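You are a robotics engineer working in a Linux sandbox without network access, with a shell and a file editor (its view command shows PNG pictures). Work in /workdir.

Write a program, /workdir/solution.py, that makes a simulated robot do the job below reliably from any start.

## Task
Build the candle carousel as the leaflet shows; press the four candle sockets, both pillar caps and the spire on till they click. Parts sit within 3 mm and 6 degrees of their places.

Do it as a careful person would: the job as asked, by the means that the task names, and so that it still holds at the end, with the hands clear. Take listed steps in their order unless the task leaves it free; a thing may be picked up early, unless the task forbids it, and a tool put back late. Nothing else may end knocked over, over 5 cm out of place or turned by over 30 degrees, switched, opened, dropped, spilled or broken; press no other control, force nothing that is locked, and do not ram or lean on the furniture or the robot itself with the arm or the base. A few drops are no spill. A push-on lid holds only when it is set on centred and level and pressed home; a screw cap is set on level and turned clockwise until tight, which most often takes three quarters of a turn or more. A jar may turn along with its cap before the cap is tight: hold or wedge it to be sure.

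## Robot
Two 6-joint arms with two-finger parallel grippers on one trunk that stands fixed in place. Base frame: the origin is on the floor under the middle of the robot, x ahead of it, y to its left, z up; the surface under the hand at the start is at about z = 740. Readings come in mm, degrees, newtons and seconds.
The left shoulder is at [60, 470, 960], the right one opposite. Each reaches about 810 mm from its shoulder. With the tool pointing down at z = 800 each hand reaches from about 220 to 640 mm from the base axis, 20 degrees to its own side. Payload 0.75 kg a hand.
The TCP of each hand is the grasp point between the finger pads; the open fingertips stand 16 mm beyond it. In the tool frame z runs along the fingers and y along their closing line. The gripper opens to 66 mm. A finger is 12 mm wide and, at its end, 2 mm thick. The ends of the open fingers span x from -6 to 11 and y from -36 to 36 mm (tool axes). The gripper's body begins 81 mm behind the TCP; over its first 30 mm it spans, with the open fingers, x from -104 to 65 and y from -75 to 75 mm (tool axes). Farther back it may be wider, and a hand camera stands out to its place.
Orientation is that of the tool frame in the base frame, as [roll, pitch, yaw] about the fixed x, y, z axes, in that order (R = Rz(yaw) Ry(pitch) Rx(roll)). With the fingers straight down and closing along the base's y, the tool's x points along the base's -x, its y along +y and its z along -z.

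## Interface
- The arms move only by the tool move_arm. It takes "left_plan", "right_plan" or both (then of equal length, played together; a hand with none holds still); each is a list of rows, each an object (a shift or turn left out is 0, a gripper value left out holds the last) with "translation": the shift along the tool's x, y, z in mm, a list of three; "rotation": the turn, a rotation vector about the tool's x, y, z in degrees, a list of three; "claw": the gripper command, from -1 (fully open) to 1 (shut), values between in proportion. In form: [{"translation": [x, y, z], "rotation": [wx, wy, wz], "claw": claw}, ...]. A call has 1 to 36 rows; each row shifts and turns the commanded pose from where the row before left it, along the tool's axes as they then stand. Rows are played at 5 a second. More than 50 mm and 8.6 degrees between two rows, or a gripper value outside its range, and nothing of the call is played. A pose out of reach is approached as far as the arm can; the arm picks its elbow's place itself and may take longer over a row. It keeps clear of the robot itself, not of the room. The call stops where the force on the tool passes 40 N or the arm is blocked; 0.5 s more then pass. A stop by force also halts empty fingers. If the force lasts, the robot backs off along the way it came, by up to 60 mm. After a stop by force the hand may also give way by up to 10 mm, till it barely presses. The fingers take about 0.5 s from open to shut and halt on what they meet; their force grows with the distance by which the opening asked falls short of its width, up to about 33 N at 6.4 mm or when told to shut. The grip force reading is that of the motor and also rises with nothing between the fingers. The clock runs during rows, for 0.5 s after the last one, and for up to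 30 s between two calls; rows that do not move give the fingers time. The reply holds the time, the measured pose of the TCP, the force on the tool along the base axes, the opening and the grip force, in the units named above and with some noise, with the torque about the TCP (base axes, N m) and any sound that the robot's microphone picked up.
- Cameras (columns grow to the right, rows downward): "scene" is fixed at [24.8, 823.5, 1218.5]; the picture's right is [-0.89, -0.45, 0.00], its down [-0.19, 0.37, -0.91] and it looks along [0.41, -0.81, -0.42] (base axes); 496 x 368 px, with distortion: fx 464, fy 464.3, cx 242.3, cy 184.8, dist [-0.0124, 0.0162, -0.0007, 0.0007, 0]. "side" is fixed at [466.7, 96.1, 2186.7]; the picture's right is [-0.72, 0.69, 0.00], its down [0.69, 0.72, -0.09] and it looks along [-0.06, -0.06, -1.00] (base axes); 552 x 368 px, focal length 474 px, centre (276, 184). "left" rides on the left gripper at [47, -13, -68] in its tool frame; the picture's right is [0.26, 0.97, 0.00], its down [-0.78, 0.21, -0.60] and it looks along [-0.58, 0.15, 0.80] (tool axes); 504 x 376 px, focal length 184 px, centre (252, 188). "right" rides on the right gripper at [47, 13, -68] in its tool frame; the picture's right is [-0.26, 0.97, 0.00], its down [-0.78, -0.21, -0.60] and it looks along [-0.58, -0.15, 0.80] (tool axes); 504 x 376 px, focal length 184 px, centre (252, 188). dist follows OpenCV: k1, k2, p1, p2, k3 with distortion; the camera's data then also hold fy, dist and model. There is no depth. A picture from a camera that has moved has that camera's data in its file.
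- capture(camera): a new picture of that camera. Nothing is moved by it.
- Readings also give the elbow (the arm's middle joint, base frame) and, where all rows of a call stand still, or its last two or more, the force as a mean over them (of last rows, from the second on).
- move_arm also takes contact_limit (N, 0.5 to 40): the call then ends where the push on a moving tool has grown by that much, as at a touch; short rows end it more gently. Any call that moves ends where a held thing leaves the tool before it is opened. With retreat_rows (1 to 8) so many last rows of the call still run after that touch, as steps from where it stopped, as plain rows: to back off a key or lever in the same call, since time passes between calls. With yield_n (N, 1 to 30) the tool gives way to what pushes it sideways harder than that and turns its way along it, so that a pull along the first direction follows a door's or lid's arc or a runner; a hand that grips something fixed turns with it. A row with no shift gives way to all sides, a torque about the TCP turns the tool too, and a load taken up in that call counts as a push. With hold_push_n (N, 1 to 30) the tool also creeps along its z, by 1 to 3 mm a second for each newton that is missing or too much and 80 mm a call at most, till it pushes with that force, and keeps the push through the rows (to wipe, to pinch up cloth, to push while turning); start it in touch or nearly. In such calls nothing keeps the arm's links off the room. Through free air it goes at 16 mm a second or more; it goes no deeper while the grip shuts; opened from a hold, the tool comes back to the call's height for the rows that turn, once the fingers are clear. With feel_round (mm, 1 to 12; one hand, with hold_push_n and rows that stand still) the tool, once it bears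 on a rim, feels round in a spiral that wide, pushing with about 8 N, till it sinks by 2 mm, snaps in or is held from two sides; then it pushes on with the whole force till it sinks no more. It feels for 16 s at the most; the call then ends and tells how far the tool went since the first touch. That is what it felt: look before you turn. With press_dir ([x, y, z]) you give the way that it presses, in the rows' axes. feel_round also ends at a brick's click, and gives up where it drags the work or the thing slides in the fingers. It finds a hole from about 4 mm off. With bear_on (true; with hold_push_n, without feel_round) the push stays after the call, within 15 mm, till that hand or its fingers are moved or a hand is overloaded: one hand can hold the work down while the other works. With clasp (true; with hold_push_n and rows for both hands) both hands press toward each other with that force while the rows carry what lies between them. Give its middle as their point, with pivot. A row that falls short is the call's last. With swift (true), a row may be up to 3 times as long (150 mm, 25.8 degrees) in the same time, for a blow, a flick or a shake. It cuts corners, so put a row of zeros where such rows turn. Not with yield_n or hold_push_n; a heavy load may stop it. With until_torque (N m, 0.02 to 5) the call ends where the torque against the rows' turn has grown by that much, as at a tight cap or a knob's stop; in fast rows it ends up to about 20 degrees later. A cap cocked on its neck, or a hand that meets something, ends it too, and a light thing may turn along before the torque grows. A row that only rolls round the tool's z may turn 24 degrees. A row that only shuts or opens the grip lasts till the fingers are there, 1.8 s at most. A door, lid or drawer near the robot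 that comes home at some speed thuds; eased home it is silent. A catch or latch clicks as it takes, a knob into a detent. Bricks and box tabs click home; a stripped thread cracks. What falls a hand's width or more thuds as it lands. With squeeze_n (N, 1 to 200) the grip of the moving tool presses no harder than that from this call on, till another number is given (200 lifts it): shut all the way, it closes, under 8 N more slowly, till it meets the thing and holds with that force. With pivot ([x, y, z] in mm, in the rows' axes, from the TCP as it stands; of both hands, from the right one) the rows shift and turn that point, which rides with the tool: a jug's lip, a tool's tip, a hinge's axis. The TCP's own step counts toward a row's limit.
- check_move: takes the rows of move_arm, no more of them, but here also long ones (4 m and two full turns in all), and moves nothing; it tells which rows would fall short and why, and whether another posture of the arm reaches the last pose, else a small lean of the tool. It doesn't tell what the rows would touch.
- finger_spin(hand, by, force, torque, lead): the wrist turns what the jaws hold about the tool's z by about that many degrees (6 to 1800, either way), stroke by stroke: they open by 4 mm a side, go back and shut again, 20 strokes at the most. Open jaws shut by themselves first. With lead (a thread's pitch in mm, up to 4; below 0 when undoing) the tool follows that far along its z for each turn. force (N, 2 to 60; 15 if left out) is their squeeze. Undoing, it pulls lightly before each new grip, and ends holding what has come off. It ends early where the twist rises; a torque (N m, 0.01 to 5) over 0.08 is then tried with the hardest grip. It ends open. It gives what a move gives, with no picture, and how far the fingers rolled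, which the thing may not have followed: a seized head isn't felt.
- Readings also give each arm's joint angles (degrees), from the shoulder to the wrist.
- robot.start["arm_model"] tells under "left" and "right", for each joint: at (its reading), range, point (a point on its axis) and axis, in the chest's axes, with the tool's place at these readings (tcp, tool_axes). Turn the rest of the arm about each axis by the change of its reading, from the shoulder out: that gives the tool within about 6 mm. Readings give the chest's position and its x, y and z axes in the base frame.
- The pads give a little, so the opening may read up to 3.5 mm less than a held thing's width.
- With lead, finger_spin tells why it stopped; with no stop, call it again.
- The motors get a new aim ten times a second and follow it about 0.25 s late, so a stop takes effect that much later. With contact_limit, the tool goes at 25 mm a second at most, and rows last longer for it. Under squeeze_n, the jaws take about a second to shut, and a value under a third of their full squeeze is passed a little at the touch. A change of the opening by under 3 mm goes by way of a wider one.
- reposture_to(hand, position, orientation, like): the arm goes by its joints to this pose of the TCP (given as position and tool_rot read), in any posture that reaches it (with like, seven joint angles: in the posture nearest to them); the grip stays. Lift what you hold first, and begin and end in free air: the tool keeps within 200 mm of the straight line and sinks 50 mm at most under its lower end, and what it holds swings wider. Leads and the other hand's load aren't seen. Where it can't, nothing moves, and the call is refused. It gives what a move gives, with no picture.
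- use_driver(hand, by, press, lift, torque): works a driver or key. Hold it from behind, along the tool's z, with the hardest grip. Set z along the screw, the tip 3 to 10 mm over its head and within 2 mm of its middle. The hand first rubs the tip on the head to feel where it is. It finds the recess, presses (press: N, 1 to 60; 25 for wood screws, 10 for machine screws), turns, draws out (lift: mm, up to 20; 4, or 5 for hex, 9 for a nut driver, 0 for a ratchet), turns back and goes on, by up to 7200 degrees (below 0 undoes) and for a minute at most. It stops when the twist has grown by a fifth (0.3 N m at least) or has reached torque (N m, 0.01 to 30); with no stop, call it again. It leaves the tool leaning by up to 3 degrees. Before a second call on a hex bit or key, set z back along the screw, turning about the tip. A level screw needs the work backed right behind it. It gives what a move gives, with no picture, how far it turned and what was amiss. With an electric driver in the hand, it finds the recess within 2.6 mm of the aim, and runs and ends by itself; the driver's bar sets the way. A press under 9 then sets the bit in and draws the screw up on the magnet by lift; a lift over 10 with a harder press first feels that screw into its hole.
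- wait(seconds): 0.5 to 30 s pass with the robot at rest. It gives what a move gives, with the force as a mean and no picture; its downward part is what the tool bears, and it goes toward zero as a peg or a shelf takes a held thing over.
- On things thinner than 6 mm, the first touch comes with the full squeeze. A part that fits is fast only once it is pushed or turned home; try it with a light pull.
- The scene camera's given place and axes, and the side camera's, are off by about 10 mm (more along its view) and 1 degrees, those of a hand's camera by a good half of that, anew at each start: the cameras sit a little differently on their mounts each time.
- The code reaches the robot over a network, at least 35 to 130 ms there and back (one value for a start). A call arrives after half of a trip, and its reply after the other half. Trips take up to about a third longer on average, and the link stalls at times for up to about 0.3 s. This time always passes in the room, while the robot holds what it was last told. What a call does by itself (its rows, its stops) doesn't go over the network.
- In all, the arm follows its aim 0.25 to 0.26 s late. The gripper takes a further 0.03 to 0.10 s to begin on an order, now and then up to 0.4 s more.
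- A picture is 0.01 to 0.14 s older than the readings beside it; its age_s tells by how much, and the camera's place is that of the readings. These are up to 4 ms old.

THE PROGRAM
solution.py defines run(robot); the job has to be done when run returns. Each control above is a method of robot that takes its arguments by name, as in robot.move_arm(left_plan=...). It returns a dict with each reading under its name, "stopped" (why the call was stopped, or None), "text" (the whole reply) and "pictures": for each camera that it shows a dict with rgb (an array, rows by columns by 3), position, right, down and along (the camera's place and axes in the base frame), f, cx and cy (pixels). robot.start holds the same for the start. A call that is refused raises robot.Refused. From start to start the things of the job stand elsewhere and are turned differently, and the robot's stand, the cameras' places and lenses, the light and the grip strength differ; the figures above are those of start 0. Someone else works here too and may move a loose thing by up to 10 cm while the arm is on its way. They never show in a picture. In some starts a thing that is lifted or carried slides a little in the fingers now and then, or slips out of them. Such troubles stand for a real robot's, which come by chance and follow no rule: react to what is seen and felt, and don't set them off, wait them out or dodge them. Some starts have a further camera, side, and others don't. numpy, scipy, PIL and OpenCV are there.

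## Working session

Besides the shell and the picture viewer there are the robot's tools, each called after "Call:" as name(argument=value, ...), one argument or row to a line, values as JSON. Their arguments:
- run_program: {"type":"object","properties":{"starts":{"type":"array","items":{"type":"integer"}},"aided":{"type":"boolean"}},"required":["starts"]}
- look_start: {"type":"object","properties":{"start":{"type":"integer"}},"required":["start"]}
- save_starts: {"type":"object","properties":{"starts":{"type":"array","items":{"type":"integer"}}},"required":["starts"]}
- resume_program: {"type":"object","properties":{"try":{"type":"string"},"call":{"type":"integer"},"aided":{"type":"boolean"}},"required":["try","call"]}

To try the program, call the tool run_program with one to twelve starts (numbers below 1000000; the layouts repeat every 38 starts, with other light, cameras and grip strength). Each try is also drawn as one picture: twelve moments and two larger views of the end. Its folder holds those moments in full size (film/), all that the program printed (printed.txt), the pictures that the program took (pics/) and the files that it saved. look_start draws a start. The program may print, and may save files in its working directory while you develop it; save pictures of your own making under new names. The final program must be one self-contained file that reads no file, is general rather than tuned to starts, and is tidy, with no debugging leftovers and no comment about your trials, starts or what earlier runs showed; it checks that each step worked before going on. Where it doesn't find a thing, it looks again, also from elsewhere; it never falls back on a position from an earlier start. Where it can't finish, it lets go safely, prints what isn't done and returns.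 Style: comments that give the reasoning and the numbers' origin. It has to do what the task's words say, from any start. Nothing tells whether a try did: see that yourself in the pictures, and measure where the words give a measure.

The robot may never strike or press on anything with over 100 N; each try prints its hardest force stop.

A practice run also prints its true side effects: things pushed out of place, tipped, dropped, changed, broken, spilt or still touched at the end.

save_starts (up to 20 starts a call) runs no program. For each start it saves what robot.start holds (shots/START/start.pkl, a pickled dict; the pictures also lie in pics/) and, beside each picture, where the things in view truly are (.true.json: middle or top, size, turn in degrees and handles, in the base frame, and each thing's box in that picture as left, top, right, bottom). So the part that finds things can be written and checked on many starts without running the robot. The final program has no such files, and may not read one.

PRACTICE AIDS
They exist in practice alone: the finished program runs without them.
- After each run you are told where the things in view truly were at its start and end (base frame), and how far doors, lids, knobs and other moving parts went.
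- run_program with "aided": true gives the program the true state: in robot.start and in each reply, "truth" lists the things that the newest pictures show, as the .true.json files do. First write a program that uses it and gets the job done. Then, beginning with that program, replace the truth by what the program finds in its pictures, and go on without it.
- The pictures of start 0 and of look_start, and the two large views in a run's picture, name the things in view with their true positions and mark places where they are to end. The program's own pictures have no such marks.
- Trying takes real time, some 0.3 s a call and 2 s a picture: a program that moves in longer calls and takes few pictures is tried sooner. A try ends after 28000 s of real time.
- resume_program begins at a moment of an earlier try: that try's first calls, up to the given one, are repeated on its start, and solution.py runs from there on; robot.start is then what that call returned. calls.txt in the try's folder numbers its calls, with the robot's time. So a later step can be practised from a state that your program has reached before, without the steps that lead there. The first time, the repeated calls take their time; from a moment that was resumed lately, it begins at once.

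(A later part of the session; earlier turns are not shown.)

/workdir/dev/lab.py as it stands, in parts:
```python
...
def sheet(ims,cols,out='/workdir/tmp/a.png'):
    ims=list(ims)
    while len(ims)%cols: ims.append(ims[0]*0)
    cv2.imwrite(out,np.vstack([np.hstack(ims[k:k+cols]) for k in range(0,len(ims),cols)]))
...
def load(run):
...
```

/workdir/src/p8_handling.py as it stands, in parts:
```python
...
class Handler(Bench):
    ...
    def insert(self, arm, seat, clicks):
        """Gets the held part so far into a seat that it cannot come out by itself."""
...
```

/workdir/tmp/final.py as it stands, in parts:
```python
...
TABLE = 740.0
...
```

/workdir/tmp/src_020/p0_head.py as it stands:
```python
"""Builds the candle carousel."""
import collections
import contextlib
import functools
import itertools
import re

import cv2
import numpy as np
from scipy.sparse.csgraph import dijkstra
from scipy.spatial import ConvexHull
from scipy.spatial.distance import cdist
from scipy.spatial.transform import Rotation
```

```bash
cd /workdir && cat src/p4b_finding.py; find . -name "lab.py"; cat $(find . -name "lab.py" | head -1)
```

```text
# ---------------------------------------------------------------------------
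# Finding. Colours from many views are laid over each other on a grid of the table.
# Where they match a shape's footprint, the shape's edges are looked for.
# ---------------------------------------------------------------------------
CELL = 4.0
GRID = np.stack(np.meshgrid(np.arange(180, 840, CELL), np.arange(-660, 661, CELL), [TABLE], indexing="ij"), -1)[:, :, 0]
LEAST_SCORE = 0.24  # a thing that is there scores 0.3 to 0.8, clutter and bare table less
IN_REACH = np.minimum(*(norm((GRID - shoulder(side))[..., :2]) for side in SIDES)) < 800


def from_above(views, colours, height):
    """A map over GRID of how far the views agree on some colours at a height over the table."""
    total, count = np.zeros(GRID.shape[:2]), np.full(GRID.shape[:2], 0.2)
    for view in views:
        pixels = view.project(GRID[view.coverage] + height * UP)
        total[view.coverage] += sample(view.colour_of(colours), pixels)
        count += view.coverage
    return total / count


def footprint(points, corner, size):
    """The cells that the points' hull covers, in a grid of that size whose first cell is at corner."""
    mask = np.zeros(size, np.uint8)
    hull = cv2.convexHull(((points - corner)[:, 1::-1] * 4 / CELL).round().astype(np.int32))
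    return cv2.fillConvexPoly(mask, hull, 1, shift=2)


def taken_by(things):
    return sum((footprint(thing.skin, GRID[0, 0], GRID.shape[:2]) for thing in things), 0 * GRID[..., 0]) > 0


def standing_attitudes(shape):
    return turn(2, np.arange(0, 180 if shape in (BAR, *STOCK) else 1, 10) * DEG)


def fallen_attitudes(shape):
    """For each way in which a shape can lie on its side, its attitudes with the middle over the origin."""
    if shape is BAR:
        return [standing_attitudes(BAR) @ lift(10.75) @ turn(0, np.pi / 2) @ shift(-BAR.middle)]
    side = np.c_[norm(shape.skin[:, :2]), shape.skin[:, 2]].round(1)
    weight = np.r_[0, np.average(side[:, 1], weights=side[:, 0])]
    corners = cv2.approxPolyDP(cv2.convexHull(np.r_[side, side * [-1, 1]].astype(np.float32)), 0.3, True)[:, 0]
    ways = []
    for a, b in zip(corners, np.roll(corners, -1, 0)):
        out, up = unit(b - a)[::-1] * [1, -1]
        if out > 0.1 and -2 < (weight - a) @ unit(b - a) < norm(b - a) + 2:
            pose = lift(a @ [out, up]) @ turn(1, np.arctan2(out, -up))
            ways.append(turn(2, np.arange(0, 360, 10) * DEG) @ shift(carry(pose, shape.middle) * [-1, 0, 0]) @ pose)
    return ways


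def candidates(shape, attitudes, views, allowed, count):
    """The poses at which the shape's footprint best matches its colours, with the match (0 to 1)."""
    level = np.percentile(carry(attitudes[0], shape.skin)[:, 2], 60)
    colour = from_above(views, shape.colours, level).astype(np.float32)
    half = int(shape.size / CELL) + 6
    matches = []
    for attitude in attitudes:
        inner = footprint(carry(attitude, shape.skin), -half * CELL, (2 * half + 1,) * 2)
        outer = cv2.dilate(inner, np.ones((9, 9))) - cv2.dilate(inner, np.ones((3, 3)))
        matches.append(cv2.filter2D(colour, -1, inner / inner.sum() - outer / outer.sum()))
    match, best, found = np.max(matches, 0) * allowed, np.argmax(matches, 0), []
    while len(found) < count and match.max() > 0.08:
        cell = np.unravel_index(match.argmax(), match.shape)
        found.append((shift(GRID[cell]) @ attitudes[best[cell]], match[cell]))
        match[norm(GRID - GRID[cell]) < max(0.6 * shape.size, 20)] = 0
    return found


def best_views(thing, views, others, count=4):
    """The views that show the most of a thing's outline."""
    shown = [len(view.outline(thing, others, 4)[1]) for view in views]
    return [views[i] for i in np.argsort(shown)[::-1][:count] if shown[i]]


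def find(shape, attitudes, views, others, allowed, count=5):
    """Things of a shape that the views may show where no other thing is, as (merit, thing), best first."""
    found, level = [], carry(attitudes[0], shape.skin)[:, 2].min()
    taken = taken_by([other for other in others if other.skin[:, 2].max() > TABLE + level + 6])
    for pose, match in candidates(shape, attitudes, views, allowed & ~taken, count):
        thing = Thing(shape, pose)
        near = best_views(thing, views, others)
        spread, twist = 6 + shape.size / 12, (shape.symmetry or 0) / 2 * (len(attitudes) == 1)
        if has_fallen(thing):  # a short part's footprint does not tell which way it points
            middle = shift(thing.middle)
            probes = [Thing(shape, middle @ yaw @ inverse(middle) @ pose) for yaw in turn(2, np.arange(18) * 20 * DEG)]
            thing = max(probes, key=lambda probe: search(probe, near, others, [spread, spread, 0, 0, 0, 10 * DEG],
                                                         pivot=shape.middle, count=250))
        search(thing, near, others, [spread, spread, 0, 0, 0, 7 * DEG * (len(attitudes) > 1)], twist, shape.middle)
        if twist:
            search_twist(thing, near, others)
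        score = search(thing, near, others, [2, 2, 1.5, 0, 0, 0], count=60)
        # The search may end on a neighbour's edges: a rack's shaded wall looks like the cross bar.
        body = np.r_[thing.skin, (thing.skin + thing.middle) / 2]
        buried = max([(distance_to(other.solids, body) < -2.5).mean() for other in others], default=0)
        TRACE("    candidate", shape.name, origin(thing.pose), match, score, len(near), buried)
        if score > LEAST_SCORE and buried < 0.04:
            found.append((score + match, thing))
    found.sort(key=lambda pair: -pair[0])
    return [(merit, thing) for i, (merit, thing) in enumerate(found)
            if all(norm(thing.middle - better.middle) > shape.size for _, better in found[:i])]


def table_depth(views):
    """A map over GRID of how far each cell lies behind the table's front edge."""
    rise = np.gradient(cv2.GaussianBlur(from_above(views, ["table"], 0), (0, 0), 1), axis=0)
    columns = np.flatnonzero(abs(GRID[0, :, 1]) < 450)
    lines = itertools.product(range(len(GRID) // 2), np.linspace(-0.15, 0.15, 31))
    row, slope = max(lines, key=lambda line: rise[
        (line[0] + line[1] * GRID[0, columns, 1] / CELL).round().astype(int).clip(0), columns].sum())
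    return GRID[..., 0] - GRID[row, 0, 0] - slope * GRID[..., 1]

./dev/lab.py
"""offline helpers: from lab import *"""
import os; os.environ['OMP_NUM_THREADS']='1'; os.environ['OPENBLAS_NUM_THREADS']='1'
import glob,pickle,sys,time
for _f in sorted(glob.glob('/workdir/src/p*.py')): exec(compile(open(_f).read(),_f,'exec'))
np.set_printoptions(precision=2,suppress=True,linewidth=200)
def TRACE(*a): print(*[('%.2f'%x if isinstance(x,float) else x) for x in a])
class FA:
    def __init__(s,side,errors=None): s.side=side; s.errors=np.zeros(12) if errors is None else errors; s.reading=np.array([0,0,90,0,90,0.])*DEG; s.opening=66; s.held=None; s.grip=None
    q=Arm.q; pose=Arm.pose; mirrored=Arm.mirrored
    clicked=False
    def read(s,r): Arm.read(s,r)
def arms0():
    return {'left':FA('left',np.r_[np.array([-0.551,0.133,0.039,0.532,-1.469,0.675])*DEG,-4.4,1.15,1.0,0,0,0]),
            'right':FA('right',np.r_[np.array([0.122,-0.026,0.591,-0.53,-0.914,1.23])*DEG,-.87,2.64,.73,np.array([-.52,-.36,.06])*DEG])}
def view_of(e,arms):
    for s,a in arms.items():
        if 'reading' in e: a.reading=e['reading'][s]; a.opening=e['w'][s]
        elif 'q' in e: a.reading=e['q'][s]-arms0()[s].errors[:6]; a.opening=e['w'][s]
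        else: a.read(e['last'])
    return View(arms[e['h']],e['pics'][e['h']],list(arms.values()))
def draw(view,things,others=None,size=480,around=None,half=None,text=''):
    P=[view.outline(t,others if others is not None else things) for t in things]
    U=[view.trace(t.pose,p[0])[0] for t,p in zip(things,P)]
    if around is None:
        u=U[0] if len(U[0]) else np.array([[0,0],[504,376]]); c=(u.min(0)+u.max(0))/2; h=half or np.ptp(u,axis=0).max()/2*1.15+6
    else: c=view.project(np.array(around,float)) if len(around)==3 else np.array(around,float); h=half
    s=size/(2*h); A=np.array([[-s,0,size/2+s*c[0]],[0,-s,size/2+s*c[1]]])
    im=cv2.warpAffine((255*(view.rgb[...,::-1]/255)**.75).astype(np.uint8),A,(size,size),flags=cv2.INTER_CUBIC)
    for k,u in enumerate(U):
        for x in u@A[:,:2].T+A[:,2]: cv2.circle(im,(int(x[0]*4),int(x[1]*4)),4,[(255,255,0),(255,0,255),(0,255,0),(255,80,0)][k%4],-1,cv2.LINE_AA,2)
    cv2.putText(im,text,(4,14),0,.45,(0,0,255)); return im
def sheet(ims,cols,out='/workdir/tmp/a.png'):
    ims=list(ims)
    while len(ims)%cols: ims.append(ims[0]*0)
    cv2.imwrite(out,np.vstack([np.hstack(ims[k:k+cols]) for k in range(0,len(ims),cols)]))
def fitshape(make,x0,groups,sig=3.,vd=(.4,.12),iters=4,reach=2,verbose=True):
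    """groups: list of (thing, views, doubt6[, others]); returns params (last = edge bias px is printed only)"""
    x=np.array(x0,float); n=len(x); init=[g[0].pose.copy() for g in groups]
    for it in range(iters):
        sh=make(*x); alt=[make(*(x+.25*e)) for e in np.eye(n)]
        H=np.diag(np.r_[np.ones(n)/np.square(sig),1e6]); g=H@np.r_[x0-x,0]; R=[]
        for (t,V,d,*O),p0 in zip(groups,init):
            O=O[0] if O else []
            t.shape=sh
            for v in V: v.recalibrate()
            fit({t:(p0,0*UP,d)},V,O,(reach+1,reach),vd); rows=[];res=[];W=[]
            for k,v in enumerate(V):
                s,w,_=v.outline(t,O,1.5)
                if len(w)<3: continue
                u,nn=v.trace(t.pose,s); off,cl=v.nearest_edges(u,nn,reach); J=np.zeros((len(u),n+7+6*len(V)))
                for j,a in enumerate(alt):
                    u2,n2=v.trace(t.pose,v.outline(Thing(a,t.pose),[],.4)[0])
                    D=((u[:,None]-u2)**2).sum(2)+30*(1-nn@n2.T); m=D.argmin(1); J[:,j]=((u2[m]-u)*(n2[m]+nn)/2).sum(1)/.25; cl=cl*(D.min(1)<1.5)
                P=carry(t.pose,s[0]); sl=((v.project(P+.01*np.eye(3)[:,None])-u)*nn).sum(2).T/.01; J[:,n]=1
                J[:,n+1:n+7]=np.c_[sl,np.cross(P-origin(t.pose),sl)]; J[:,n+7+6*k:n+13+6*k]=np.c_[sl,np.cross(P-origin(v.pose),sl)]
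                rows.append(J);res.append(off);W.append(w*cl/(1+(off/(.4*reach))**2)**2/.36)
            J=np.vstack(rows);r=np.concatenate(res);W=np.concatenate(W); R.append(r[W>.1])
            A=J.T@(J*W[:,None])+np.diag(np.r_[np.zeros(n+1),np.maximum(d,1e-5)**-2.,np.tile(np.repeat([vd[0],vd[1]*DEG],3),len(V))**-2.]); b=J.T@(W*r)
            S=np.linalg.solve(A[n+1:,n+1:],np.c_[A[n+1:,:n+1],b[n+1:]]); H+=A[:n+1,:n+1]-A[:n+1,n+1:]@S[:,:-1]; g+=b[:n+1]-A[:n+1,n+1:]@S[:,-1]
        x+=np.linalg.solve(H,g)[:n]; H2=H.copy(); H2[n,n]-=1e6-1
    if verbose: print(sh.name,x,'+-',np.sqrt(np.diag(inverse(H)))[:n],'mad %.3f'%np.median(abs(np.concatenate(R))),'bias %.2f'%np.linalg.solve(H2,g)[n])
    for g in groups: g[0].shape=make(*x)
    return x
SH={s.name:s for s in list(globals().values()) if isinstance(s,Shape)}
def load(run):
    d=glob.glob(f'/workdir/runs/{run}')[0]; f=open(d+'/log.pkl','rb'); L=[]
    try:
        while True: L.append(pickle.load(f))
    except EOFError: pass
    P=sorted([p for p in glob.glob(d+'/pics/*.png') if not os.path.basename(p).startswith('000_')],key=lambda p:int(os.path.basename(p).split('_')[0]))
    assert len(P)==len(L),(len(P),len(L))
    for e,p in zip(L,P): e['file']=p
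    return L
def vw(e,arms=None):
    if arms is None: arms={s:FA(s,e['errors'][s]) for s in SIDES}
    for s,a in arms.items(): a.reading=e['reading'][s]; a.opening=e['w'][s]
    return View(arms[e['h']],dict(e['cam'],rgb=cv2.imread(e['file'])[...,::-1]),list(arms.values()))
def things_of(e): return [Thing(SH[n],p) for n,p in e['things']]
def truth(start):
    import json
    return json.load(open(f'/workdir/shots/{start%38}/pics/000_scene.true.json'))['things']
def moves(run):
    f=open(glob.glob(f'/workdir/runs/{run}')[0]+'/moves.pkl','rb'); L=[]
    try:
        while True: L.append(pickle.load(f))
    except EOFError: return L
def plan_view(things,text='',s=.6):
    im=np.full((int(620*s),int(1200*s),3),255,np.uint8)
    for t in things:
        p=t.skin; u=np.c_[600-p[:,1],820-p[:,0]]*s
        cv2.polylines(im,[cv2.convexHull(u.astype(np.int32))],True,dict(red=(0,0,220),green=(0,140,0),brass=(0,160,200),wood=(80,130,170),dark=(20,40,80),white=(200,120,120))[t.shape.colours[0]],1)
    cv2.putText(im,text,(4,14),0,.5,(0,0,0)); im[-1]=0; im[:,-1]=0; return im
def final_views(run,arms=None):
    """views of a run without log: readings are worked out from the told camera poses"""
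    import json
    arms=arms or {s:FA(s) for s in SIDES}; V={}
    for f in sorted(glob.glob(f'/workdir/runs/{run}/pics/*.png'),key=lambda p:int(os.path.basename(p).split('_')[0])):
        n,s=os.path.basename(f)[:-4].split('_')
        if int(n)==0 or s not in SIDES: continue
        c=json.load(open(f[:-3]+'json')); P=shift(c['position'])@spin(Rotation.from_matrix(np.array([c['right'],c['down'],c['along']]).T).as_rotvec())
        V[int(n)]=functools.partial(_fv,arms,s,backward(s,P@inverse(camera_mount(s,np.zeros(12)))),c,f)
    return arms,V
def _fv(arms,s,q,c,f,w=66):
    arms[s].reading=q; arms[s].opening=w
    return View(arms[s],dict(c,rgb=cv2.imread(f)[...,::-1]),[arms[s]])
def offline_builder(run,upto):
    arms,V=final_views(run); b=Builder.__new__(Builder); b.arms=list(arms.values()); b.things=[]; b.missing=[]; b.floor=TABLE; b.random=np.random.default_rng(0)
    views=[V[n]() for n in V if n<=upto]
    assert b.find_base(views)
    for v in views: v.recalibrate()
    b.things,missing=b.inventory(views); print('missing',missing)
    return b,V
```

```bash
cd /workdir && cat src/p0_head.py src/p1_geometry.py; cat dev/dry.py; cat dev/fall.py; cat dev/fallall.sh dev/dryall.sh
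```

```text
"""Builds the candle carousel in the order of its leaflet.

The holes leave about 1 mm of play, while the arms' readings are several mm and degrees off.
So all that has to be exact is measured with the hands' cameras, by fitting models of the
parts to the edges in the pictures:

1. Both hands look over the table, and each arm is calibrated on its sightings of the base.
2. The base is slid to where both arms reach all of its holes.
3. One hand takes a part and holds it over its place while the other looks on from the side.
   The part is lined up by both pictures, lowered by feel and, if it has to click, pressed.
4. A part counts as built once it has clicked or is seen in its place. After a setback the
   hands draw back, look for whatever has moved or fallen, and go on from there.
"""
import collections
import contextlib
import functools
import itertools
import re

import cv2
import numpy as np
from scipy.sparse.csgraph import dijkstra
from scipy.spatial import ConvexHull
from scipy.spatial.distance import cdist
from scipy.spatial.transform import Rotation

# ---------------------------------------------------------------------------
# Geometry. Poses are 4x4 matrices, lengths are mm, angles are radians unless a
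# name says otherwise. Most functions take stacks of poses as well as one.
# ---------------------------------------------------------------------------
DEG = np.pi / 180
UP = np.array([0.0, 0.0, 1.0])
TABLE = 740.0


def norm(v):
    return np.sqrt((np.asarray(v, float) ** 2).sum(-1))


def unit(v):
    return v / np.maximum(norm(v), 1e-9)[..., None]


def wrap(angle, period=2 * np.pi):
    return (angle + period / 2) % period - period / 2


def bearing(v):
    return np.arctan2(v[..., 1], v[..., 0])


def heading(angle):
    return np.stack([np.cos(angle), np.sin(angle), np.zeros_like(angle, float)], -1)


def shift(v):
    v = np.asarray(v, float)
    pose = np.zeros(v.shape[:-1] + (4, 4)) + np.eye(4)
    pose[..., :3, 3] = v
    return pose


def lift(height):
    return shift(np.multiply.outer(height, UP))


def turn(axis, angle):
    """A turn about the x (0), y (1) or z (2) axis."""
    pose = np.zeros(np.shape(angle) + (4, 4)) + np.eye(4)
    i, j = (axis + 1) % 3, (axis + 2) % 3
    pose[..., i, i] = pose[..., j, j] = np.cos(angle)
    pose[..., j, i] = np.sin(angle)
    pose[..., i, j] = -np.sin(angle)
    return pose


def spin(rotation_vector):
    v = np.asarray(rotation_vector, float)
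    pose = np.zeros(v.shape[:-1] + (4, 4)) + np.eye(4)
    matrices = Rotation.from_rotvec(v.reshape(-1, 3)).as_matrix()
    pose[..., :3, :3] = matrices.reshape(v.shape[:-1] + (3, 3))
    return pose


def inverse(pose):
    return np.linalg.inv(pose)


def origin(pose):
    return pose[..., :3, 3]


def carry(pose, points):
    """Points given in a pose's frame, in the frame that the pose is given in."""
    points = np.asarray(points, float)
    if points.ndim == 1:
        return pose[..., :3, :3] @ points + origin(pose)
    return points @ np.swapaxes(pose[..., :3, :3], -1, -2) + origin(pose)[..., None, :]


def nudged(pose, step):
    """The pose shifted by step[:3] and turned about its origin by step[3:], in base axes."""
    step = np.asarray(step, float)
    moved = spin(step[..., 3:]) @ pose
    moved[..., :3, 3] = origin(pose) + step[..., :3]
    return moved


def step_between(start, end):
    """The step for which nudged(start, step) is end."""
    rotation = Rotation.from_matrix(end[:3, :3] @ start[:3, :3].T)
    return np.r_[origin(end) - origin(start), rotation.as_rotvec()]


def lean(pose):
    return np.arccos(np.clip(pose[..., 2, 2], -1, 1))


def yaw_of(pose):
    return bearing(pose[..., :3, 0])


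def standing(position, yaw=0.0):
    return shift(position) @ turn(2, yaw)


def on_table(pose):
    return standing([*origin(pose)[:2], TABLE], yaw_of(pose))


def hand_attitude(yaw, tilt):
    """Fingers down, then tilted forward along yaw; the pads stay upright planes."""
    return turn(2, yaw) @ turn(1, np.pi - np.asarray(tilt))


# ---------------------------------------------------------------------------
# Kinematics. The link lengths are those of robot.start["arm_model"].
# ---------------------------------------------------------------------------
SIDES = {"left": 1, "right": -1}
UPPER_ARM = np.array([59.55, 0.0, 300.0])
FOREARM = 300.0
HAND_LENGTH = 199.7
JOINT_AXES = (2, 1, 1, 2, 1, 2)
# Narrower than the joints' ranges: the waist keeps the forearm off the trunk, and the elbow
# and the wrist's pitch avoid the stretched positions, where the robot tracks a pose poorly.
JOINT_LOW = np.array([-75, -50, 28, -160, 13, -165]) * DEG
JOINT_HIGH = np.array([75, 69.5, 160, 160, 121, 165]) * DEG


def shoulder(side):
    return np.array([60.0, 470.0 * SIDES[side], 960.0])


def joint_frames(side, q):
    """The frames of the six joints and, last, that of the tool."""
    q = np.asarray(q, float)
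    links = (0 * UP, UPPER_ARM, FOREARM * UP, 0 * UP, 0 * UP, HAND_LENGTH * UP)
    pose, frames = shift(shoulder(side)), []
    for j, (axis, link) in enumerate(zip(JOINT_AXES, links)):
        frames.append(pose @ turn(axis, q[..., j]))
        pose = frames[-1] @ shift(link)
    return frames + [pose]


def forward(side, q):
    return joint_frames(side, q)[-1]


def jacobian(side, q, point):
    """How a point that rides with the tool shifts, and the tool turns, with each joint."""
    frames = joint_frames(side, q)
    axes = np.array([frame[:3, axis] for frame, axis in zip(frames, JOINT_AXES)])
    levers = point - np.array([origin(frame) for frame in frames[:6]])
    return np.c_[np.cross(axes, levers), axes].T


def backward(side, pose):
    """Joint angles for a tool pose, elbow up. Out of reach, the elbow comes out stretched."""
    wrist = origin(pose) - HAND_LENGTH * pose[..., :3, 2] - shoulder(side)
    upper, crook = norm(UPPER_ARM), np.arctan2(UPPER_ARM[0], UPPER_ARM[2])
    cosine = (norm(wrist) ** 2 - upper ** 2 - FOREARM ** 2) / (2 * upper * FOREARM)
    bend = np.arccos(np.clip(cosine, -1, 1))
    waist = bearing(wrist)
    pitch = (np.arctan2(norm(wrist[..., :2]), wrist[..., 2]) - crook
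             - np.arctan2(FOREARM * np.sin(bend), upper + FOREARM * np.cos(bend)))
    m = turn(1, -(pitch + bend + crook)) @ turn(2, -waist) @ pose
    return np.stack([waist, pitch, bend + crook, np.arctan2(m[..., 1, 2], m[..., 0, 2]),
                     lean(m), np.arctan2(m[..., 2, 1], -m[..., 2, 0])], -1)


def joint_room(q):
    """How far the tightest joint is from its limit; negative where it is beyond."""
    return np.minimum(q - JOINT_LOW, JOINT_HIGH - q).min(-1)


"""plan-only run of the whole job on the things found in a logged survey"""
import sys; sys.path.insert(0,'/workdir/dev')
import lab
from lab import *
OUT=[]
lab.TRUTH=lambda p:''
def tr(*a):
    if a[0]=='MOVE': OUT.append('%s%s%.0f%s'%(a[1].split()[-1][:3],a[2][0].upper(),a[4],'' if a[-1]=='final' else '~'))
    if a[0]=='ASIDE': OUT.append('aside:%s%.0f'%(a[1].split()[-1][:3],a[4]))
    if a[0]=='TURN': OUT.append('turn%d/%.0f'%(a[4]*10,a[1]))
    if a[0]=='STATION': OUT.append('(%.0f,%.0f)->(%.0f,%.0f) y%.0f'%(*a[1][:2],*a[2][:2],a[3]))
    if a[0]=='  travel' and a[4]<3: OUT.append('gap%.0f'%a[4])

    if VERB: print(*a)
lab.print=lambda *a:0
VERB=os.environ.get('V'); lab.TRACE=tr
class DA(FA):
    line_to=Arm.line_to; winding=lambda s,p,f:0; rows=0; force=0; pinching=False
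    def anchor(s): DA.rows+=4
    def relax(s): DA.rows+=5
    def follow(s,path):
        if joint_room(np.array(path)).min()<-6*DEG: OUT.append('limit%.0f'%(joint_room(np.array(path)).min()/DEG))
        s.reading=path[-1]-s.errors[:6]; DA.rows+=len(path)+4
    def set_opening(s,w,rows=1): s.opening=w or s.width; DA.rows+=5
    def inch(s,p,t,free=True): s.follow([backward(s.side,shift(t-carry(s.pose,p))@s.pose)]); return np.zeros(3)
    def settle(s,p,t,tol): return s.inch(p,t)
    def press(s,*a): pass
class Dry(Builder):
    def __init__(s,run):
        s.arms=[DA(x) for x in SIDES]; s.floor=TABLE; s.random=np.random.default_rng(0); s.run=run; s.missing=[]; s.prepared=False; s.things=[]
    def get_bearings(s):
        f=f'/workdir/tmp/inv_{s.run}.pkl'
        if not os.path.exists(f):
            L=load(s.run); L=[e for e in L if not e['things']]; A={x:FA(x,L[-1]['errors'][x]) for x in SIDES}; V=[vw(e,A) for e in L]
            s.base=find(BASE,standing_attitudes(BASE),V,[],IN_REACH,1)[0][1]
            T,m=s.inventory(V); print([x.name for x in m]) if m else 0
            pickle.dump(([(t.shape.name,t.pose,T.index(t.support) if t.support else None) for t in T],s.depth),open(f,'wb'))
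        R,s.depth=pickle.load(open(f,'rb')); s.things=[Thing(SH[n],p) for n,p,_ in R]; s.base=s.things[0]
        for t,r in zip(s.things,R): t.support=None if r[2] is None else s.things[r[2]]
        for a in s.arms: a.reading=backward(a.side,survey_pose(a.side,*SURVEY[0])); a.width=0
    def picture(s,a): return None
    def measure(s,part,*a,**k):
        for x in s.arms: x.width=HANDLING[part.shape].width if part.shape in HANDLING else 0
        return True
    def gauge(s,*a,**k): return 1
    def measure_carrier(s,*a): return True
    def sits_right(s,*a): return True
    def press_home(s,arm,mouth): return 8
    def recover(s,t): raise GiveUp(str(t))
    def lower(s,arm,foot,mouth,depth,gently=0): arm.inch(foot,mouth-depth*UP); arm.clicked=True; return depth
if __name__=='__main__':
  for run in sys.argv[1:]:
    OUT.clear(); t=time.time(); DA.rows=0
    try: d=Dry(run); d.build(); d.clear_hands()
    except (Trouble,GiveUp) as e: OUT.append('FAIL '+str(e))
    print(run[4:],' '.join(OUT),'| cpu %.0f rows %.0fs'%(time.time()-t,DA.rows/5),flush=True)
"""plan-only: a part lies on its side somewhere when its step begins"""
import sys; sys.path.insert(0,'/workdir/dev')
from dry import *
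import dry
class Fall(Dry):
    def advance(s,shape,seats):
        if shape is s.victim and not s.fell:
            s.fell=True; OUT.clear(); rng=s.rng
            part=[t for t in s.things if t.shape is shape and not t.built][0]; rest=[t for t in s.things if t is not part]
            W=fallen_attitudes(shape); taken=taken_by(rest); p0=origin(part.pose)
            for _ in range(500):
                w=rng.integers(len(W)); a=W[w][rng.integers(len(W[w]))]; c=p0+rng.uniform()**2*(origin(s.base.pose)-p0)+rng.normal(0,45,3); c[2]=TABLE
                part.pose=shift(c)@a; part.support=None
                if not (taken_by([part])&(taken|(s.depth<10))).any(): break
            OUT.append('at(%.0f,%.0f) lean%.0f dir%.0f'%(*c[:2],lean(part.pose)/DEG,bearing(part.pose[:3,2])/DEG)); s.part=part
        if s.fell and s.part.built: raise GiveUp('OK')
        if not s.fell:
            part=[t for t in s.things if t.shape is shape and not t.built][0]; part.pose=seats[0].poses()[0]; part.seat=seats[0]; part.support=s.base if shape is BAR else seats[0].hosts[0]; part.built=True
        else: Dry.advance(s,shape,seats)
    def check_grip(s,arm): arm.held.pose=arm.pose@arm.grip
for name in sys.argv[1].split(','):
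  for k in range(int(sys.argv[2]),int(sys.argv[3])):
    t=time.time(); d=Fall('syn_%d'%(k*7%38)); d.victim=globals()[name]; d.fell=False; d.rng=np.random.default_rng(k)
    try: d.build(); OUT.append('OK')
    except (Trouble,GiveUp) as e: OUT.append(str(e))
    print(name,k,' '.join(OUT),'| %.0fs'%(time.time()-t),flush=True)
#!/bin/bash
# dev/fallall.sh TAG [N]: dry recovery of fallen parts, counts per shape
cd /workdir; N=${2:-12}
timeout 560 python dev/fall.py SOCKET,CAP,TREE,BUSH 0 $N > tmp/fall_$1_a.txt 2>&1 &
timeout 560 python dev/fall.py CANDLE,SPIRE,PILLAR,TURNTABLE 0 $N > tmp/fall_$1_b.txt 2>&1; wait
cat tmp/fall_$1_?.txt | awk '{n[$1]++; if ($0 ~ / OK /) k[$1]++} END {for (s in n) printf "%s %d/%d  ", s, k[s], n[s]; print ""}'
#!/bin/bash
cd /workdir; ls tmp/inv_*.pkl | sed 's/.*inv_//; s/.pkl//' | xargs -P2 -n1 python dev/dry.py 2>&1
```

```bash
cd /workdir && ls runs | sed 's/_start.*//' | uniq -c | tr '\n' ' '; ls shots/*/pics/*side.png | wc -l; cat > tmp/clut.py <<'E'
import sys; sys.path.insert(0,'/workdir/dev')
from lab import *
import json
ims=[]
G=np.stack(np.meshgrid(np.arange(1000,150,-4.),np.arange(1000,-1000,-4.),[TABLE],indexing='ij'),-1)[:,:,0]
for f in sorted(glob.glob('/workdir/shots/*/pics/000_side.png'),key=lambda p:int(p.split('/')[3])):
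    c=json.load(open(f[:-3]+'json')); R=np.array([c['right'],c['down'],c['along']]); p=(G-c['position'])@R.T
    u=(p[...,:2]/p[...,2:]*c['f']+[c['cx'],c['cy']]).astype(np.float32)
    im=cv2.remap(cv2.imread(f),u[...,0],u[...,1],cv2.INTER_CUBIC)
    for y in (-600,-500,500,600): cv2.line(im,(int((1000-y)/4),0),(int((1000-y)/4),212),(0,0,255),1)
    cv2.putText(im,f.split('/')[3]+' h%.0f'%c['position'][2],(4,14),0,.5,(0,0,255)); ims.append(im)
print(len(ims)); sheet(ims[:18],3)
E
python tmp/clut.py
```

```text
      1 002       1 004       1 005       1 006       1 007       6 008       1 009       1 010       6 011      12 012       4 013       6 014       1 015       8 016      12 017      12 018      12 019      12 020       8 021       4 022      12 023       5 024       1 025       1 026       1 027       1 028       8 029 38
38
```

View /workdir/tmp/a.png

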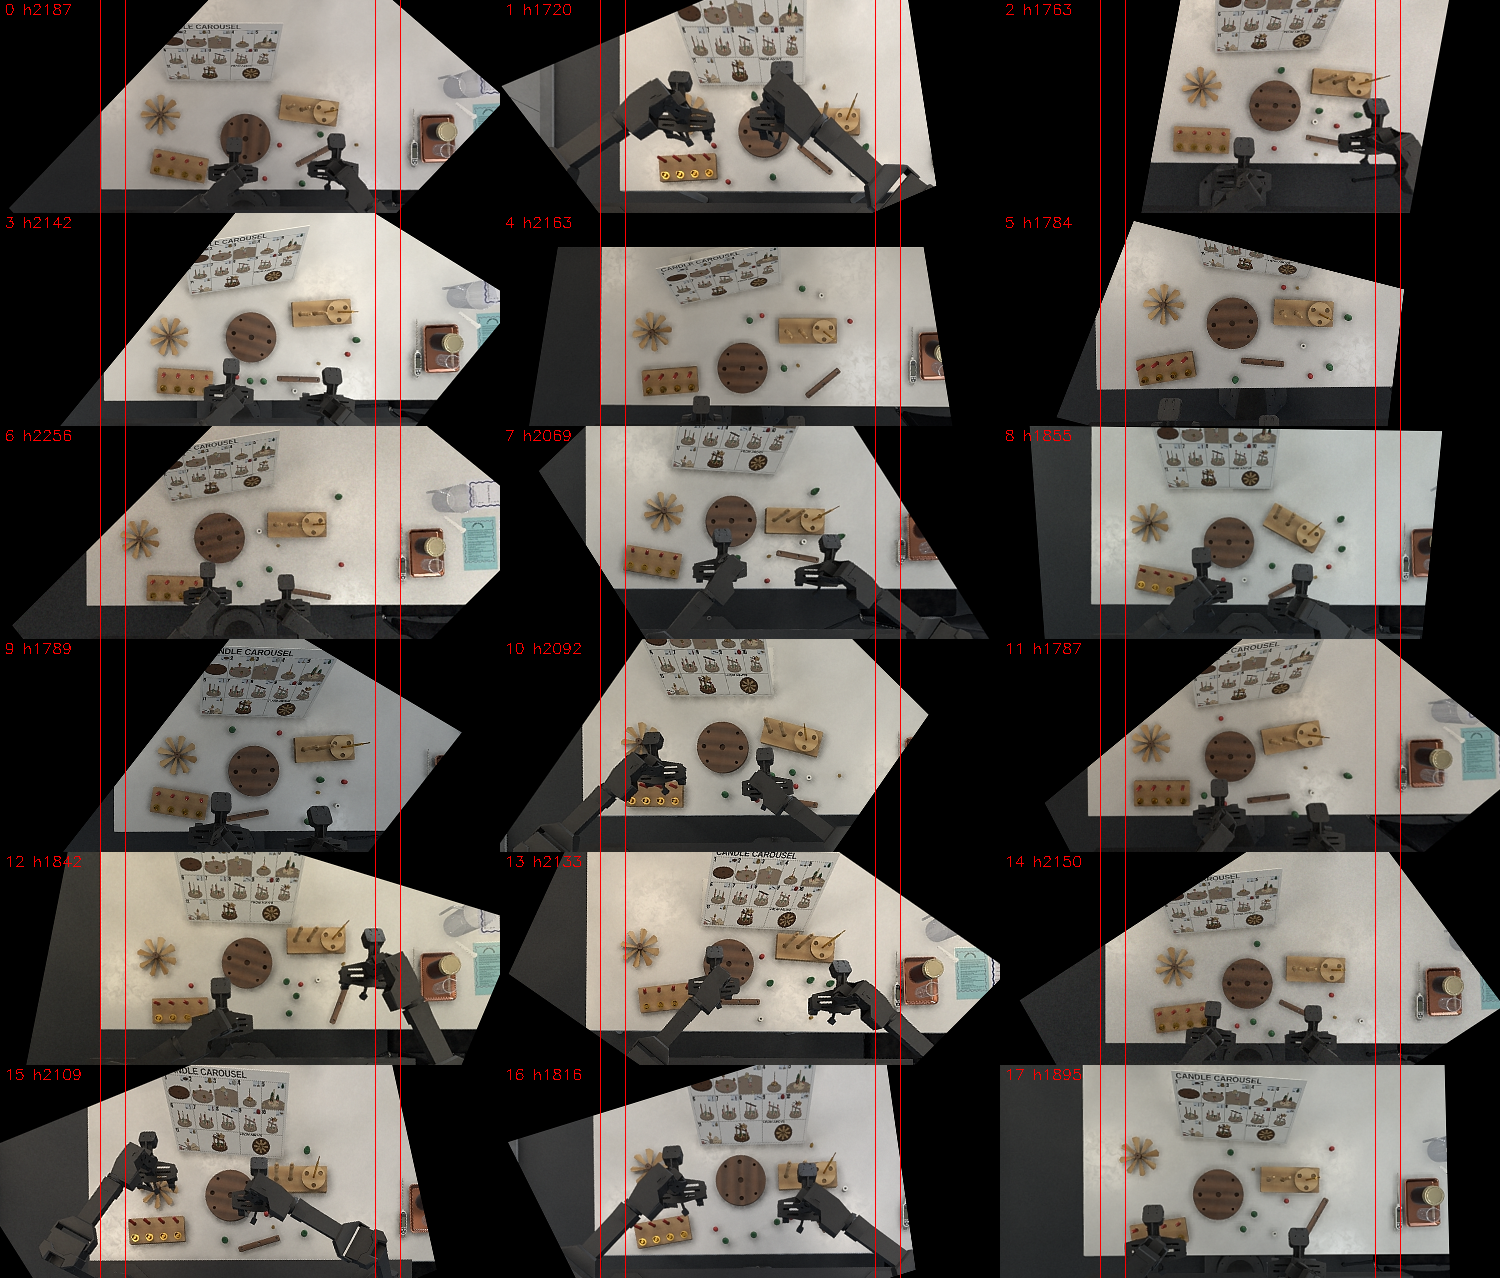

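```bash
cd /workdir; for s in 250 251 252 254 256 259 261; do echo == $s; grep -E "LAID|^FOUND|candidate|REFOUND" runs/029_start$s/trace.txt | awk '/LAID/{p=1} p' | awk '!/candidate/ || ($(NF-2)>0.3)' | cut -c1-150; done | head -230
```

```text
== 250
LAID [454.9 -336.3 748.9] 89.42
    candidate pillar [455.7 -335.7 746.5] 0.56 0.38 2 0.00
FOUND pillar [455.7 -335.7 746.5] 90.00 0.94
REFOUND [577.8 -128.8 743.1] 0.00 truth [578.0, -184.0] z [744.0, 892.0] tilt 0 [577.8 -128.8 817.1]
LAID [466.8 -408.5 747.2] 90.06
    candidate spire [466.0 -409.0 745.5] 0.43 0.35 2 0.00
    candidate spire [463.9 -408.4 750.9] 0.42 0.31 2 0.00
FOUND spire [466.0 -409.0 745.5] 90.00 0.78
REFOUND [502.6 -361.5 737.9] 0.01  [502.6 -361.5 752.9]
    candidate bush [324.8 -265.1 738.9] 0.61 0.54 3 0.00
FOUND bush [324.8 -265.1 738.9] 0.00 1.15
== 251
LAID [482.0 -316.1 752.9] 90.07
    candidate tree [343.3 -351.8 739.6] 0.35 0.50 4 0.12
    candidate tree [343.0 -351.5 738.6] 0.29 0.63 3 0.12
    candidate tree [477.4 -314.7 751.5] 0.54 0.52 4 0.00
    candidate tree [477.3 -315.1 751.4] 0.42 0.51 4 0.00
    candidate tree [477.4 -315.7 755.4] 0.54 0.48 4 0.00
    candidate tree [477.4 -315.6 755.4] 0.41 0.48 4 0.00
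FOUND tree [477.4 -314.7 751.5] 90.00 1.06
REFOUND [356.2 -233.0 739.4] 0.00 truth [338.0, -355.0] z [740.0, 792.0] tilt 0 [356.2 -233.0 765.4]
LAID [485.1 -394.2 748.3] 89.72
FOUND bush [475.0 -404.3 749.0] 90.00 0.96
REFOUND [412.5 -404.3 738.4] 0.03 truth [482.0, -408.0] z [736.0, 764.0] tilt 90 [412.5 -404.3 748.4]
LAID [475.0 -243.2 749.9] 90.71
    candidate pillar [478.1 -245.0 747.2] 0.42 0.54 4 0.00
    candidate pillar [586.4 -107.6 765.0] 0.44 0.31 4 0.05
    candidate pillar [591.6 -159.7 765.7] 0.35 0.35 4 0.08
FOUND pillar [478.1 -245.0 747.2] 90.00 0.97
    candidate bush [480.9 -374.9 749.1] 0.62 0.33 3 0.00
FOUND bush [480.9 -374.9 749.1] 90.00 0.95
REFOUND [553.6 -139.7 745.5] 0.85 truth [554.0, -200.0] z [744.0, 892.0] tilt 0 [554.1 -138.7 819.5]
    candidate bush [723.4 -230.3 749.9] 0.68 0.32 1 0.00
FOUND bush [723.4 -230.3 749.9] 90.00 0.99
== 252
LAID [589.1 -489.6 785.9] 104.68
== 254
LAID [427.0 -462.2 757.5] 101.42
    candidate tree [419.7 -414.2 741.7] 0.29 0.34 2 0.12
    candidate tree [420.3 -414.4 740.8] 0.23 0.46 2 0.12
    candidate tree [421.8 -459.8 756.4] 0.38 0.38 2 0.00
FOUND tree [421.8 -459.8 756.4] 101.59 0.76
REFOUND [450.3 -333.4 740.0] 0.00 truth [413.0, -414.0] z [740.0, 792.0] tilt 0 [450.3 -333.4 766.0]
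LAID [451.3 -340.1 750.4] 90.14
    candidate pillar cap [442.6 -334.0 740.0] 0.55 0.47 2 0.00
    candidate pillar cap [440.5 -328.0 757.9] 0.47 0.46 2 0.00
    candidate pillar cap [440.3 -331.3 755.2] 0.14 0.49 2 0.00
    candidate pillar cap [439.9 -335.1 758.7] 0.53 0.49 2 0.00
    candidate pillar cap [452.0 -336.2 749.5] 0.51 0.47 2 0.00
    candidate pillar cap [443.2 -327.3 749.9] 0.08 0.36 2 0.00
    candidate pillar cap [449.5 -337.5 752.1] 0.47 0.48 2 0.00
    candidate pillar cap [443.8 -325.5 751.9] 0.15 0.38 2 0.00
FOUND pillar cap [442.6 -334.0 740.0] 0.00 1.02
REFOUND [362.5 -384.5 739.4] 0.00  [362.5 -384.5 749.5]
== 256
LAID [401.8 -333.4 752.7] 89.70
    candidate candle socket [296.0 325.2 743.5] 0.40 0.31 1 0.67
    candidate candle socket [300.2 130.4 773.3] 0.61 0.31 2 0.21
FOUND candle socket [314.9 301.7 761.6] 47.73 0.85
    candidate tree [613.3 44.5 740.6] 0.44 0.45 4 0.12
    candidate tree [277.7 68.7 740.3] 0.35 0.45 2 0.08
    candidate tree [407.3 -330.2 751.4] 0.60 0.43 4 0.00
    candidate tree [406.6 -331.4 754.8] 0.58 0.44 4 0.00
FOUND tree [407.3 -330.2 751.4] 90.00 1.03
REFOUND [406.8 -218.1 739.5] 0.00 truth [403.0, -307.0] z [728.0, 774.0] tilt 102 [406.8 -218.1 765.5]
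FOUND turntable [590.5 -245.2 808.3] 104.78 0.91
FOUND turntable [419.5 -443.2 808.2] 104.78 0.81
    candidate turntable [595.0 -491.0 741.5] 0.43 0.32 2 0.00
FOUND turntable [595.0 -491.0 741.5] 19.17 0.75
== 259
LAID [467.8 436.9 753.2] 89.75
    candidate candle [467.0 439.2 746.5] 0.46 0.53 2 0.00
    candidate candle [466.8 439.2 746.7] 0.32 0.53 2 0.00
    candidate candle [471.6 500.5 746.1] 0.30 0.48 2 0.00
FOUND candle [467.0 439.2 746.5] 90.00 0.99
REFOUND [411.1 386.8 742.6] 0.00 truth [413.0, 335.0] z [744.0, 817.0] tilt 0 [411.1 386.8 779.1]
LAID [392.3 -160.0 740.0] 0.00
    candidate pillar cap [392.0 -161.1 739.8] 0.40 0.52 1 0.00
    candidate pillar cap [395.6 -168.0 757.7] 0.37 0.50 1 0.00
    candidate pillar cap [389.1 -168.4 757.4] 0.18 0.35 2 0.00
    candidate pillar cap [392.2 -165.6 759.4] 0.41 0.52 1 0.00
    candidate pillar cap [388.1 -156.4 749.7] 0.38 0.49 1 0.00
    candidate pillar cap [394.6 -169.5 753.0] 0.38 0.46 1 0.00
    candidate pillar cap [384.6 -168.3 753.0] 0.12 0.39 1 0.00
FOUND pillar cap [392.2 -165.6 759.4] 166.91 0.93
REFOUND [532.8 -475.3 740.0] 0.00  [532.8 -475.3 750.1]
LAID [523.5 -343.7 748.7] 89.81
    candidate pillar [523.2 -346.6 746.7] 0.54 0.53 3 0.00
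    candidate pillar [455.0 -247.6 746.8] 0.41 0.35 3 0.00
    candidate pillar [497.5 -308.6 746.8] 0.36 0.35 3 0.00
FOUND pillar [523.2 -346.6 746.7] 90.00 1.07
REFOUND [592.1 -118.0 745.1] 0.20 truth [593.0, -170.0] z [744.0, 892.0] tilt 0 [592.4 -118.1 819.1]
== 261
```

```bash
cd /workdir && cat src/p3_shapes.py
```

```text
# ---------------------------------------------------------------------------
# Shapes of the parts and of the hand, measured from close pictures. A shape's
# origin is the middle of its underside. A solid is a convex body given by planes
# (normal, offset), padded to one length so that many can be tested at once.
# ---------------------------------------------------------------------------
PLANES = 18


def solid(corners):
    planes = np.unique(ConvexHull(corners).equations.round(5), axis=0)
    return np.resize(planes, (PLANES, 4))


def box_corners(xs, ys, zs):
    return np.array(list(itertools.product(xs, ys, zs)), float)


def ring(radius, z, count):
    return radius * heading(np.arange(count) * 2 * np.pi / count) + z * UP


def distance_to(solids, points):
    """From each point to the nearest solid; negative inside, and too small off a corner."""
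    planes = np.swapaxes(solids, 0, 1).reshape(-1, 4).astype(np.float32)
    heights = planes @ np.r_[points.T, np.ones((1, len(points)))].astype(np.float32)
    return heights.reshape(PLANES, len(solids), -1).max(0).min(0) if len(points) else np.zeros(0)


class Shape:
    """A turned profile of (radius, z) and flat plates, with round holes (x, y, z, radius) on top.

    A plate is (pose, outline, thickness), its outline running anticlockwise.
    """

    def __init__(self, name, colours, profile=(), plates=(), holes=(), symmetry=None):
        self.name, self.colours, self.symmetry = name, colours, symmetry
        self.profile = np.array(profile, float).reshape(-1, 2)
        self.holes = np.array(holes, float).reshape(-1, 4)
        slopes = np.diff(self.profile, axis=0)
        self.normals = unit(np.c_[slopes[:, 1], -slopes[:, 0]])
        solids, bulk, broad, skin, ridges = [], [], [], [], []
        for (r0, z0), (r1, z1) in zip(self.profile, self.profile[1:]):
            if z1 > z0:
                solids.append(solid(np.r_[ring(max(r0, 0.1), z0, 16), ring(max(r1, 0.1), z1, 16)]))
                bulk.append(solid(np.r_[ring(max(r0, r1), z0, 16), ring(max(r0, r1), z1, 16)]))
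                broad.append(max(r0, r1) > 20)
                levels = np.linspace([r0, z0], [r1, z1], int((z1 - z0) / 7) + 2)
                skin += [ring(r, z, int(r / 1.5) + 3) for r, z in levels]
        for pose, outline, thickness in plates:
            low = carry(pose, np.c_[outline, np.zeros(len(outline))])
            top = pose[:3, 2]
            high = low + thickness * top
            solids.append(solid(np.r_[low, high]))
            bulk.append(solids[-1])
            broad.append(True)
            walls = unit(np.cross(np.roll(low, -1, 0) - low, top))
            for rim, face in ((high, top), (low, -top)):
                for a, b, wall in zip(rim, np.roll(rim, -1, 0), walls):
                    ridges.append((a, b, face, wall, [thickness] * 3))
                    skin.append(np.linspace(a, b, int(norm(b - a) / 12) + 2)[:-1])
        self.solids = np.array(solids)
        self.skin = np.unique(np.concatenate(skin).round(1), axis=0)  # points on walls and rims
        self.bulk = np.array(bulk)     # the solids with cones filled out, for distance_to()
        self.broad = self.bulk[broad]  # those with faces too wide for the skin to guard
        self.ridges = np.array(ridges).reshape(-1, 5, 3)
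        self.height = self.skin[:, 2].max()
        self.radius = norm(self.skin[:, :2]).max()
        self.middle = self.height / 2 * UP
        self.size = norm(self.skin - self.middle).max()

    def edges(self, eye, spacing):
        """Samples of the edges that face an eye, all in the shape's frame.

        Each row is: point, tangent, a direction into the material, a weight (lower for a
        crease, whose two sides may be shaded alike), and whether a twist of the shape moves it.
        """
        rows = []

        def add(points, tangents, first, second, crease):
            first, second = first + 0 * points, second + 0 * points
            facing = 1 * (((eye - points) * first).sum(1) > 0) + (((eye - points) * second).sum(1) > 0)
            weights = np.array([0, 1, crease])[facing]
            rows.append(np.c_[points, tangents + 0 * points, -first - second, weights][weights > 0])

        def spokes_for(radius):
            return ring(1, 0, int(2 * np.pi * radius / spacing) + 6)

        for (r, z), below, above in zip(self.profile[1:], self.normals, self.normals[1:]):
            if below[0] * above[1] > below[1] * above[0]:
                out = spokes_for(r)
                add(r * out + z * UP, np.cross(UP, out), below[0] * out + below[1] * UP,
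                    above[0] * out + above[1] * UP, 0.5 * (below @ above < 0.4))
        for (r0, z0), (r1, z1), (nr, nz) in zip(self.profile, self.profile[1:], self.normals):
            if nr > 0.2 and abs(r0 - nz * (eye[2] - z0) / nr) < norm(eye[:2]):
                half = np.arccos((r0 - nz * (eye[2] - z0) / nr) / norm(eye[:2]))
                count = int((z1 - z0) / spacing + 0.5)
                for out in heading(bearing(eye) + np.array([half, -half])):
                    a, along = r0 * out + z0 * UP, (r1 - r0) * out + (z1 - z0) * UP
                    points = a + np.outer(np.arange(count) + 0.5, along) / max(count, 1)
                    rows.append(np.c_[points, np.tile(np.r_[unit(along), -nr * out - nz * UP, 1], (count, 1))])
        turned = sum(map(len, rows))
        for a, b, face, wall, thickness in self.ridges:
            points = np.linspace(a, b, int(norm(b - a) / spacing) + 2)[1:-1]
            add(points, unit(b - a), face, wall, 0.5 * (thickness[0] > 5))
        for hole in self.holes[self.holes[:, 2] < eye[2]]:
            out = spokes_for(1.5 * hole[3])
            rows.append(np.c_[hole[:3] + hole[3] * out, np.cross(UP, out), out, np.ones(len(out))])
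        rows = np.concatenate(rows)
        return np.c_[rows, np.arange(len(rows)) >= turned]


def board(length, width, thickness, corner):
    x, y = length / 2, width / 2
    half = [(x - corner, -y), (x, corner - y), (x, y - corner), (x - corner, y)]
    return np.eye(4), np.r_[half, -np.array(half)], thickness


def fan_blades():
    half = np.array([(11, 2.8), (73, 15.6), (78.5, 3)])
    outline = np.r_[half * [1, -1], half[::-1]]
    return [(turn(2, k * 45 * DEG) @ lift(11.7) @ turn(0, 32.6 * DEG) @ lift(-0.8), outline, 1.6) for k in range(8)]


SOCKET_HOLES = carry(turn(2, 45 * DEG), ring(80.6, 18, 4))
PILLAR_HOLES = ring(72, 18, 2)
TREE_HOLES = ring(31.2, 23, 3)

BASE = Shape("base", ["dark"], [(0, 0), (93, 0), (99.75, 3.5), (99.75, 16.5), (98.4, 18), (0, 18)],
             holes=[(*p, 6.15) for p in SOCKET_HOLES] + [(*p, 9.1) for p in PILLAR_HOLES] + [(0, 0, 18, 11.15)],
             symmetry=np.pi)
SOCKET = Shape("candle socket", ["brass"],
               [(0, 0), (5, 0), (5, 8), (12, 8), (14, 9.9), (9, 9.9), (9, 26), (0, 26)], holes=[(0, 0, 26, 7.7)])
CANDLE = Shape("candle", ["red"], [(0, 0), (5.4, 0), (6.4, 1), (6.4, 60.4), (0.7, 68), (0.6, 73), (0, 73)])
BUSH = Shape("bush", ["white"], [(0, 0), (9.2, 0), (10, 0.8), (10, 20), (0, 20)], holes=[(0, 0, 18.9, 4.2)])
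TREE = Shape("tree", ["green"], [(0, 0), (7.85, 0), (7.85, 11.4), (12.8, 11.4), (12.8, 19.3), (10.35, 22.1),
                                 (10.35, 31), (7.7, 33.8), (7.7, 38.4), (0, 52)])
PILLAR = Shape("pillar", ["wood"],
               [(0, 0), (6.9, 0), (7.9, 1), (7.9, 128), (3.9, 128), (3.9, 146.2), (2.1, 148), (0, 148)])
TURNTABLE = Shape("turntable", ["wood", "brass"],
                  [(0, 0), (4, 0), (4, 14.6), (46, 14.6), (46, 23), (4, 23), (4, 151), (2.15, 151), (2.15, 189),
                   (1, 191), (0, 191)], holes=[(*p, 9.1) for p in TREE_HOLES], symmetry=2 * np.pi / 3)
BAR = Shape("cross bar", ["dark"], plates=[board(170, 21.5, 10, 3)], symmetry=np.pi,
            holes=[(-72, 0, 10, 5.4), (0, 0, 10, 6.05), (72, 0, 10, 5.4)])
CAP = Shape("pillar cap", ["red"], [(0, 0), (9.85, 0), (9.85, 11.4), (8.5, 15.6), (4.3, 19.3), (0, 20.3)])
FAN = Shape("fan", ["wood", "dark"], [(0, 0), (11.9, 0), (11.9, 32), (0, 32)], fan_blades(),
            holes=[(0, 0, 32, 2.3)], symmetry=np.pi / 4)
SPIRE = Shape("spire", ["brass"], [(0, 0), (6.9, 0), (6.9, 12.3), (0, 30)])
CANDLE_RACK = Shape("candle rack", ["wood"], plates=[board(219, 100, 18, 2.5)], symmetry=2 * np.pi)
PILLAR_RACK = Shape("pillar rack", ["wood"], plates=[board(230, 99, 18, 2.5)], symmetry=2 * np.pi)

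LOOSE_PARTS = {FAN: 1, BAR: 1, TREE: 3, CAP: 2, SPIRE: 1, BUSH: 1}
# What stands in each rack at the start, and where.
STOCK = {
    CANDLE_RACK: [(shape, shift([x, y, z])) for x in (-84, -28, 28, 84)
                  for shape, y, z in ((CANDLE, 28, 4), (SOCKET, -28, 10))],
    PILLAR_RACK: [(PILLAR, shift([-85, 0, 4])), (PILLAR, shift([-30, 0, 4])), (TURNTABLE, shift([60, 0, 8]))],
}


@functools.lru_cache(maxsize=None)
def hand_shape(side, opening, tips=16):
    """The hand's solids in the tool's frame, the two fingers first, and points on them."""
    stations = ((tips, (-1, 7), (0, 2)), (-20, (-14, 17), (3, 16)), (-50, (-28, 28), (5.5, 25)),
                (-78, (-28, 28), (8, 25)))
    pieces = [np.concatenate([box_corners(xs, sign * (opening / 2 + np.array(ys)), [z]) for z, xs, ys in stations])
              for sign in (1, -1)]
    pieces.append(box_corners((-25, 25), np.linspace(-75, 75, 7), (-103, -75)))           # the fingers' rail
    pieces.append(box_corners(np.linspace(-110, 25, 6), (-25, 25), (-140, -95)))          # the motor's box
    pieces.append(np.concatenate([ring(40, z, 8) for z in (-235, -190, -145, -103)]))     # the wrist
    pieces.append(box_corners((25, 68), -SIDES[side] * np.array([0, 30]), (-100, -71)))   # the camera
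    between = [(piece[:-4] + piece[4:]) / 2 for piece in pieces[:2]]
    return np.array([solid(piece) for piece in pieces]), np.concatenate(pieces + between)


class Thing:
    """A shape at a pose. support is the rack or part that it stands in, if any."""

    def __init__(self, shape, pose, support=None):
        self.shape, self.pose, self.support = shape, pose, support
        self.seat, self.built = None, False
        self.doubted = 0     # how often it has looked amiss in its seat
        self.silent = False  # whether it has once failed to click
        self.haunts = []     # (pose, support, seat) for each hole that it may have slipped into

    @property
    def middle(self):
        return carry(self.pose, self.shape.middle)

    @property
    def skin(self):
        return carry(self.pose, self.shape.skin)

    @property
    def solids(self):
        return self.shape.solids @ inverse(self.pose)


def has_fallen(thing):
    return lean(thing.pose) > 25 * DEG


def riders(thing, things):
    """Those of the things that stand in a thing, or in what stands in it."""
    direct = [other for other in things if other.support is thing]
    return direct + [rider for other in direct for rider in riders(other, things)]
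```

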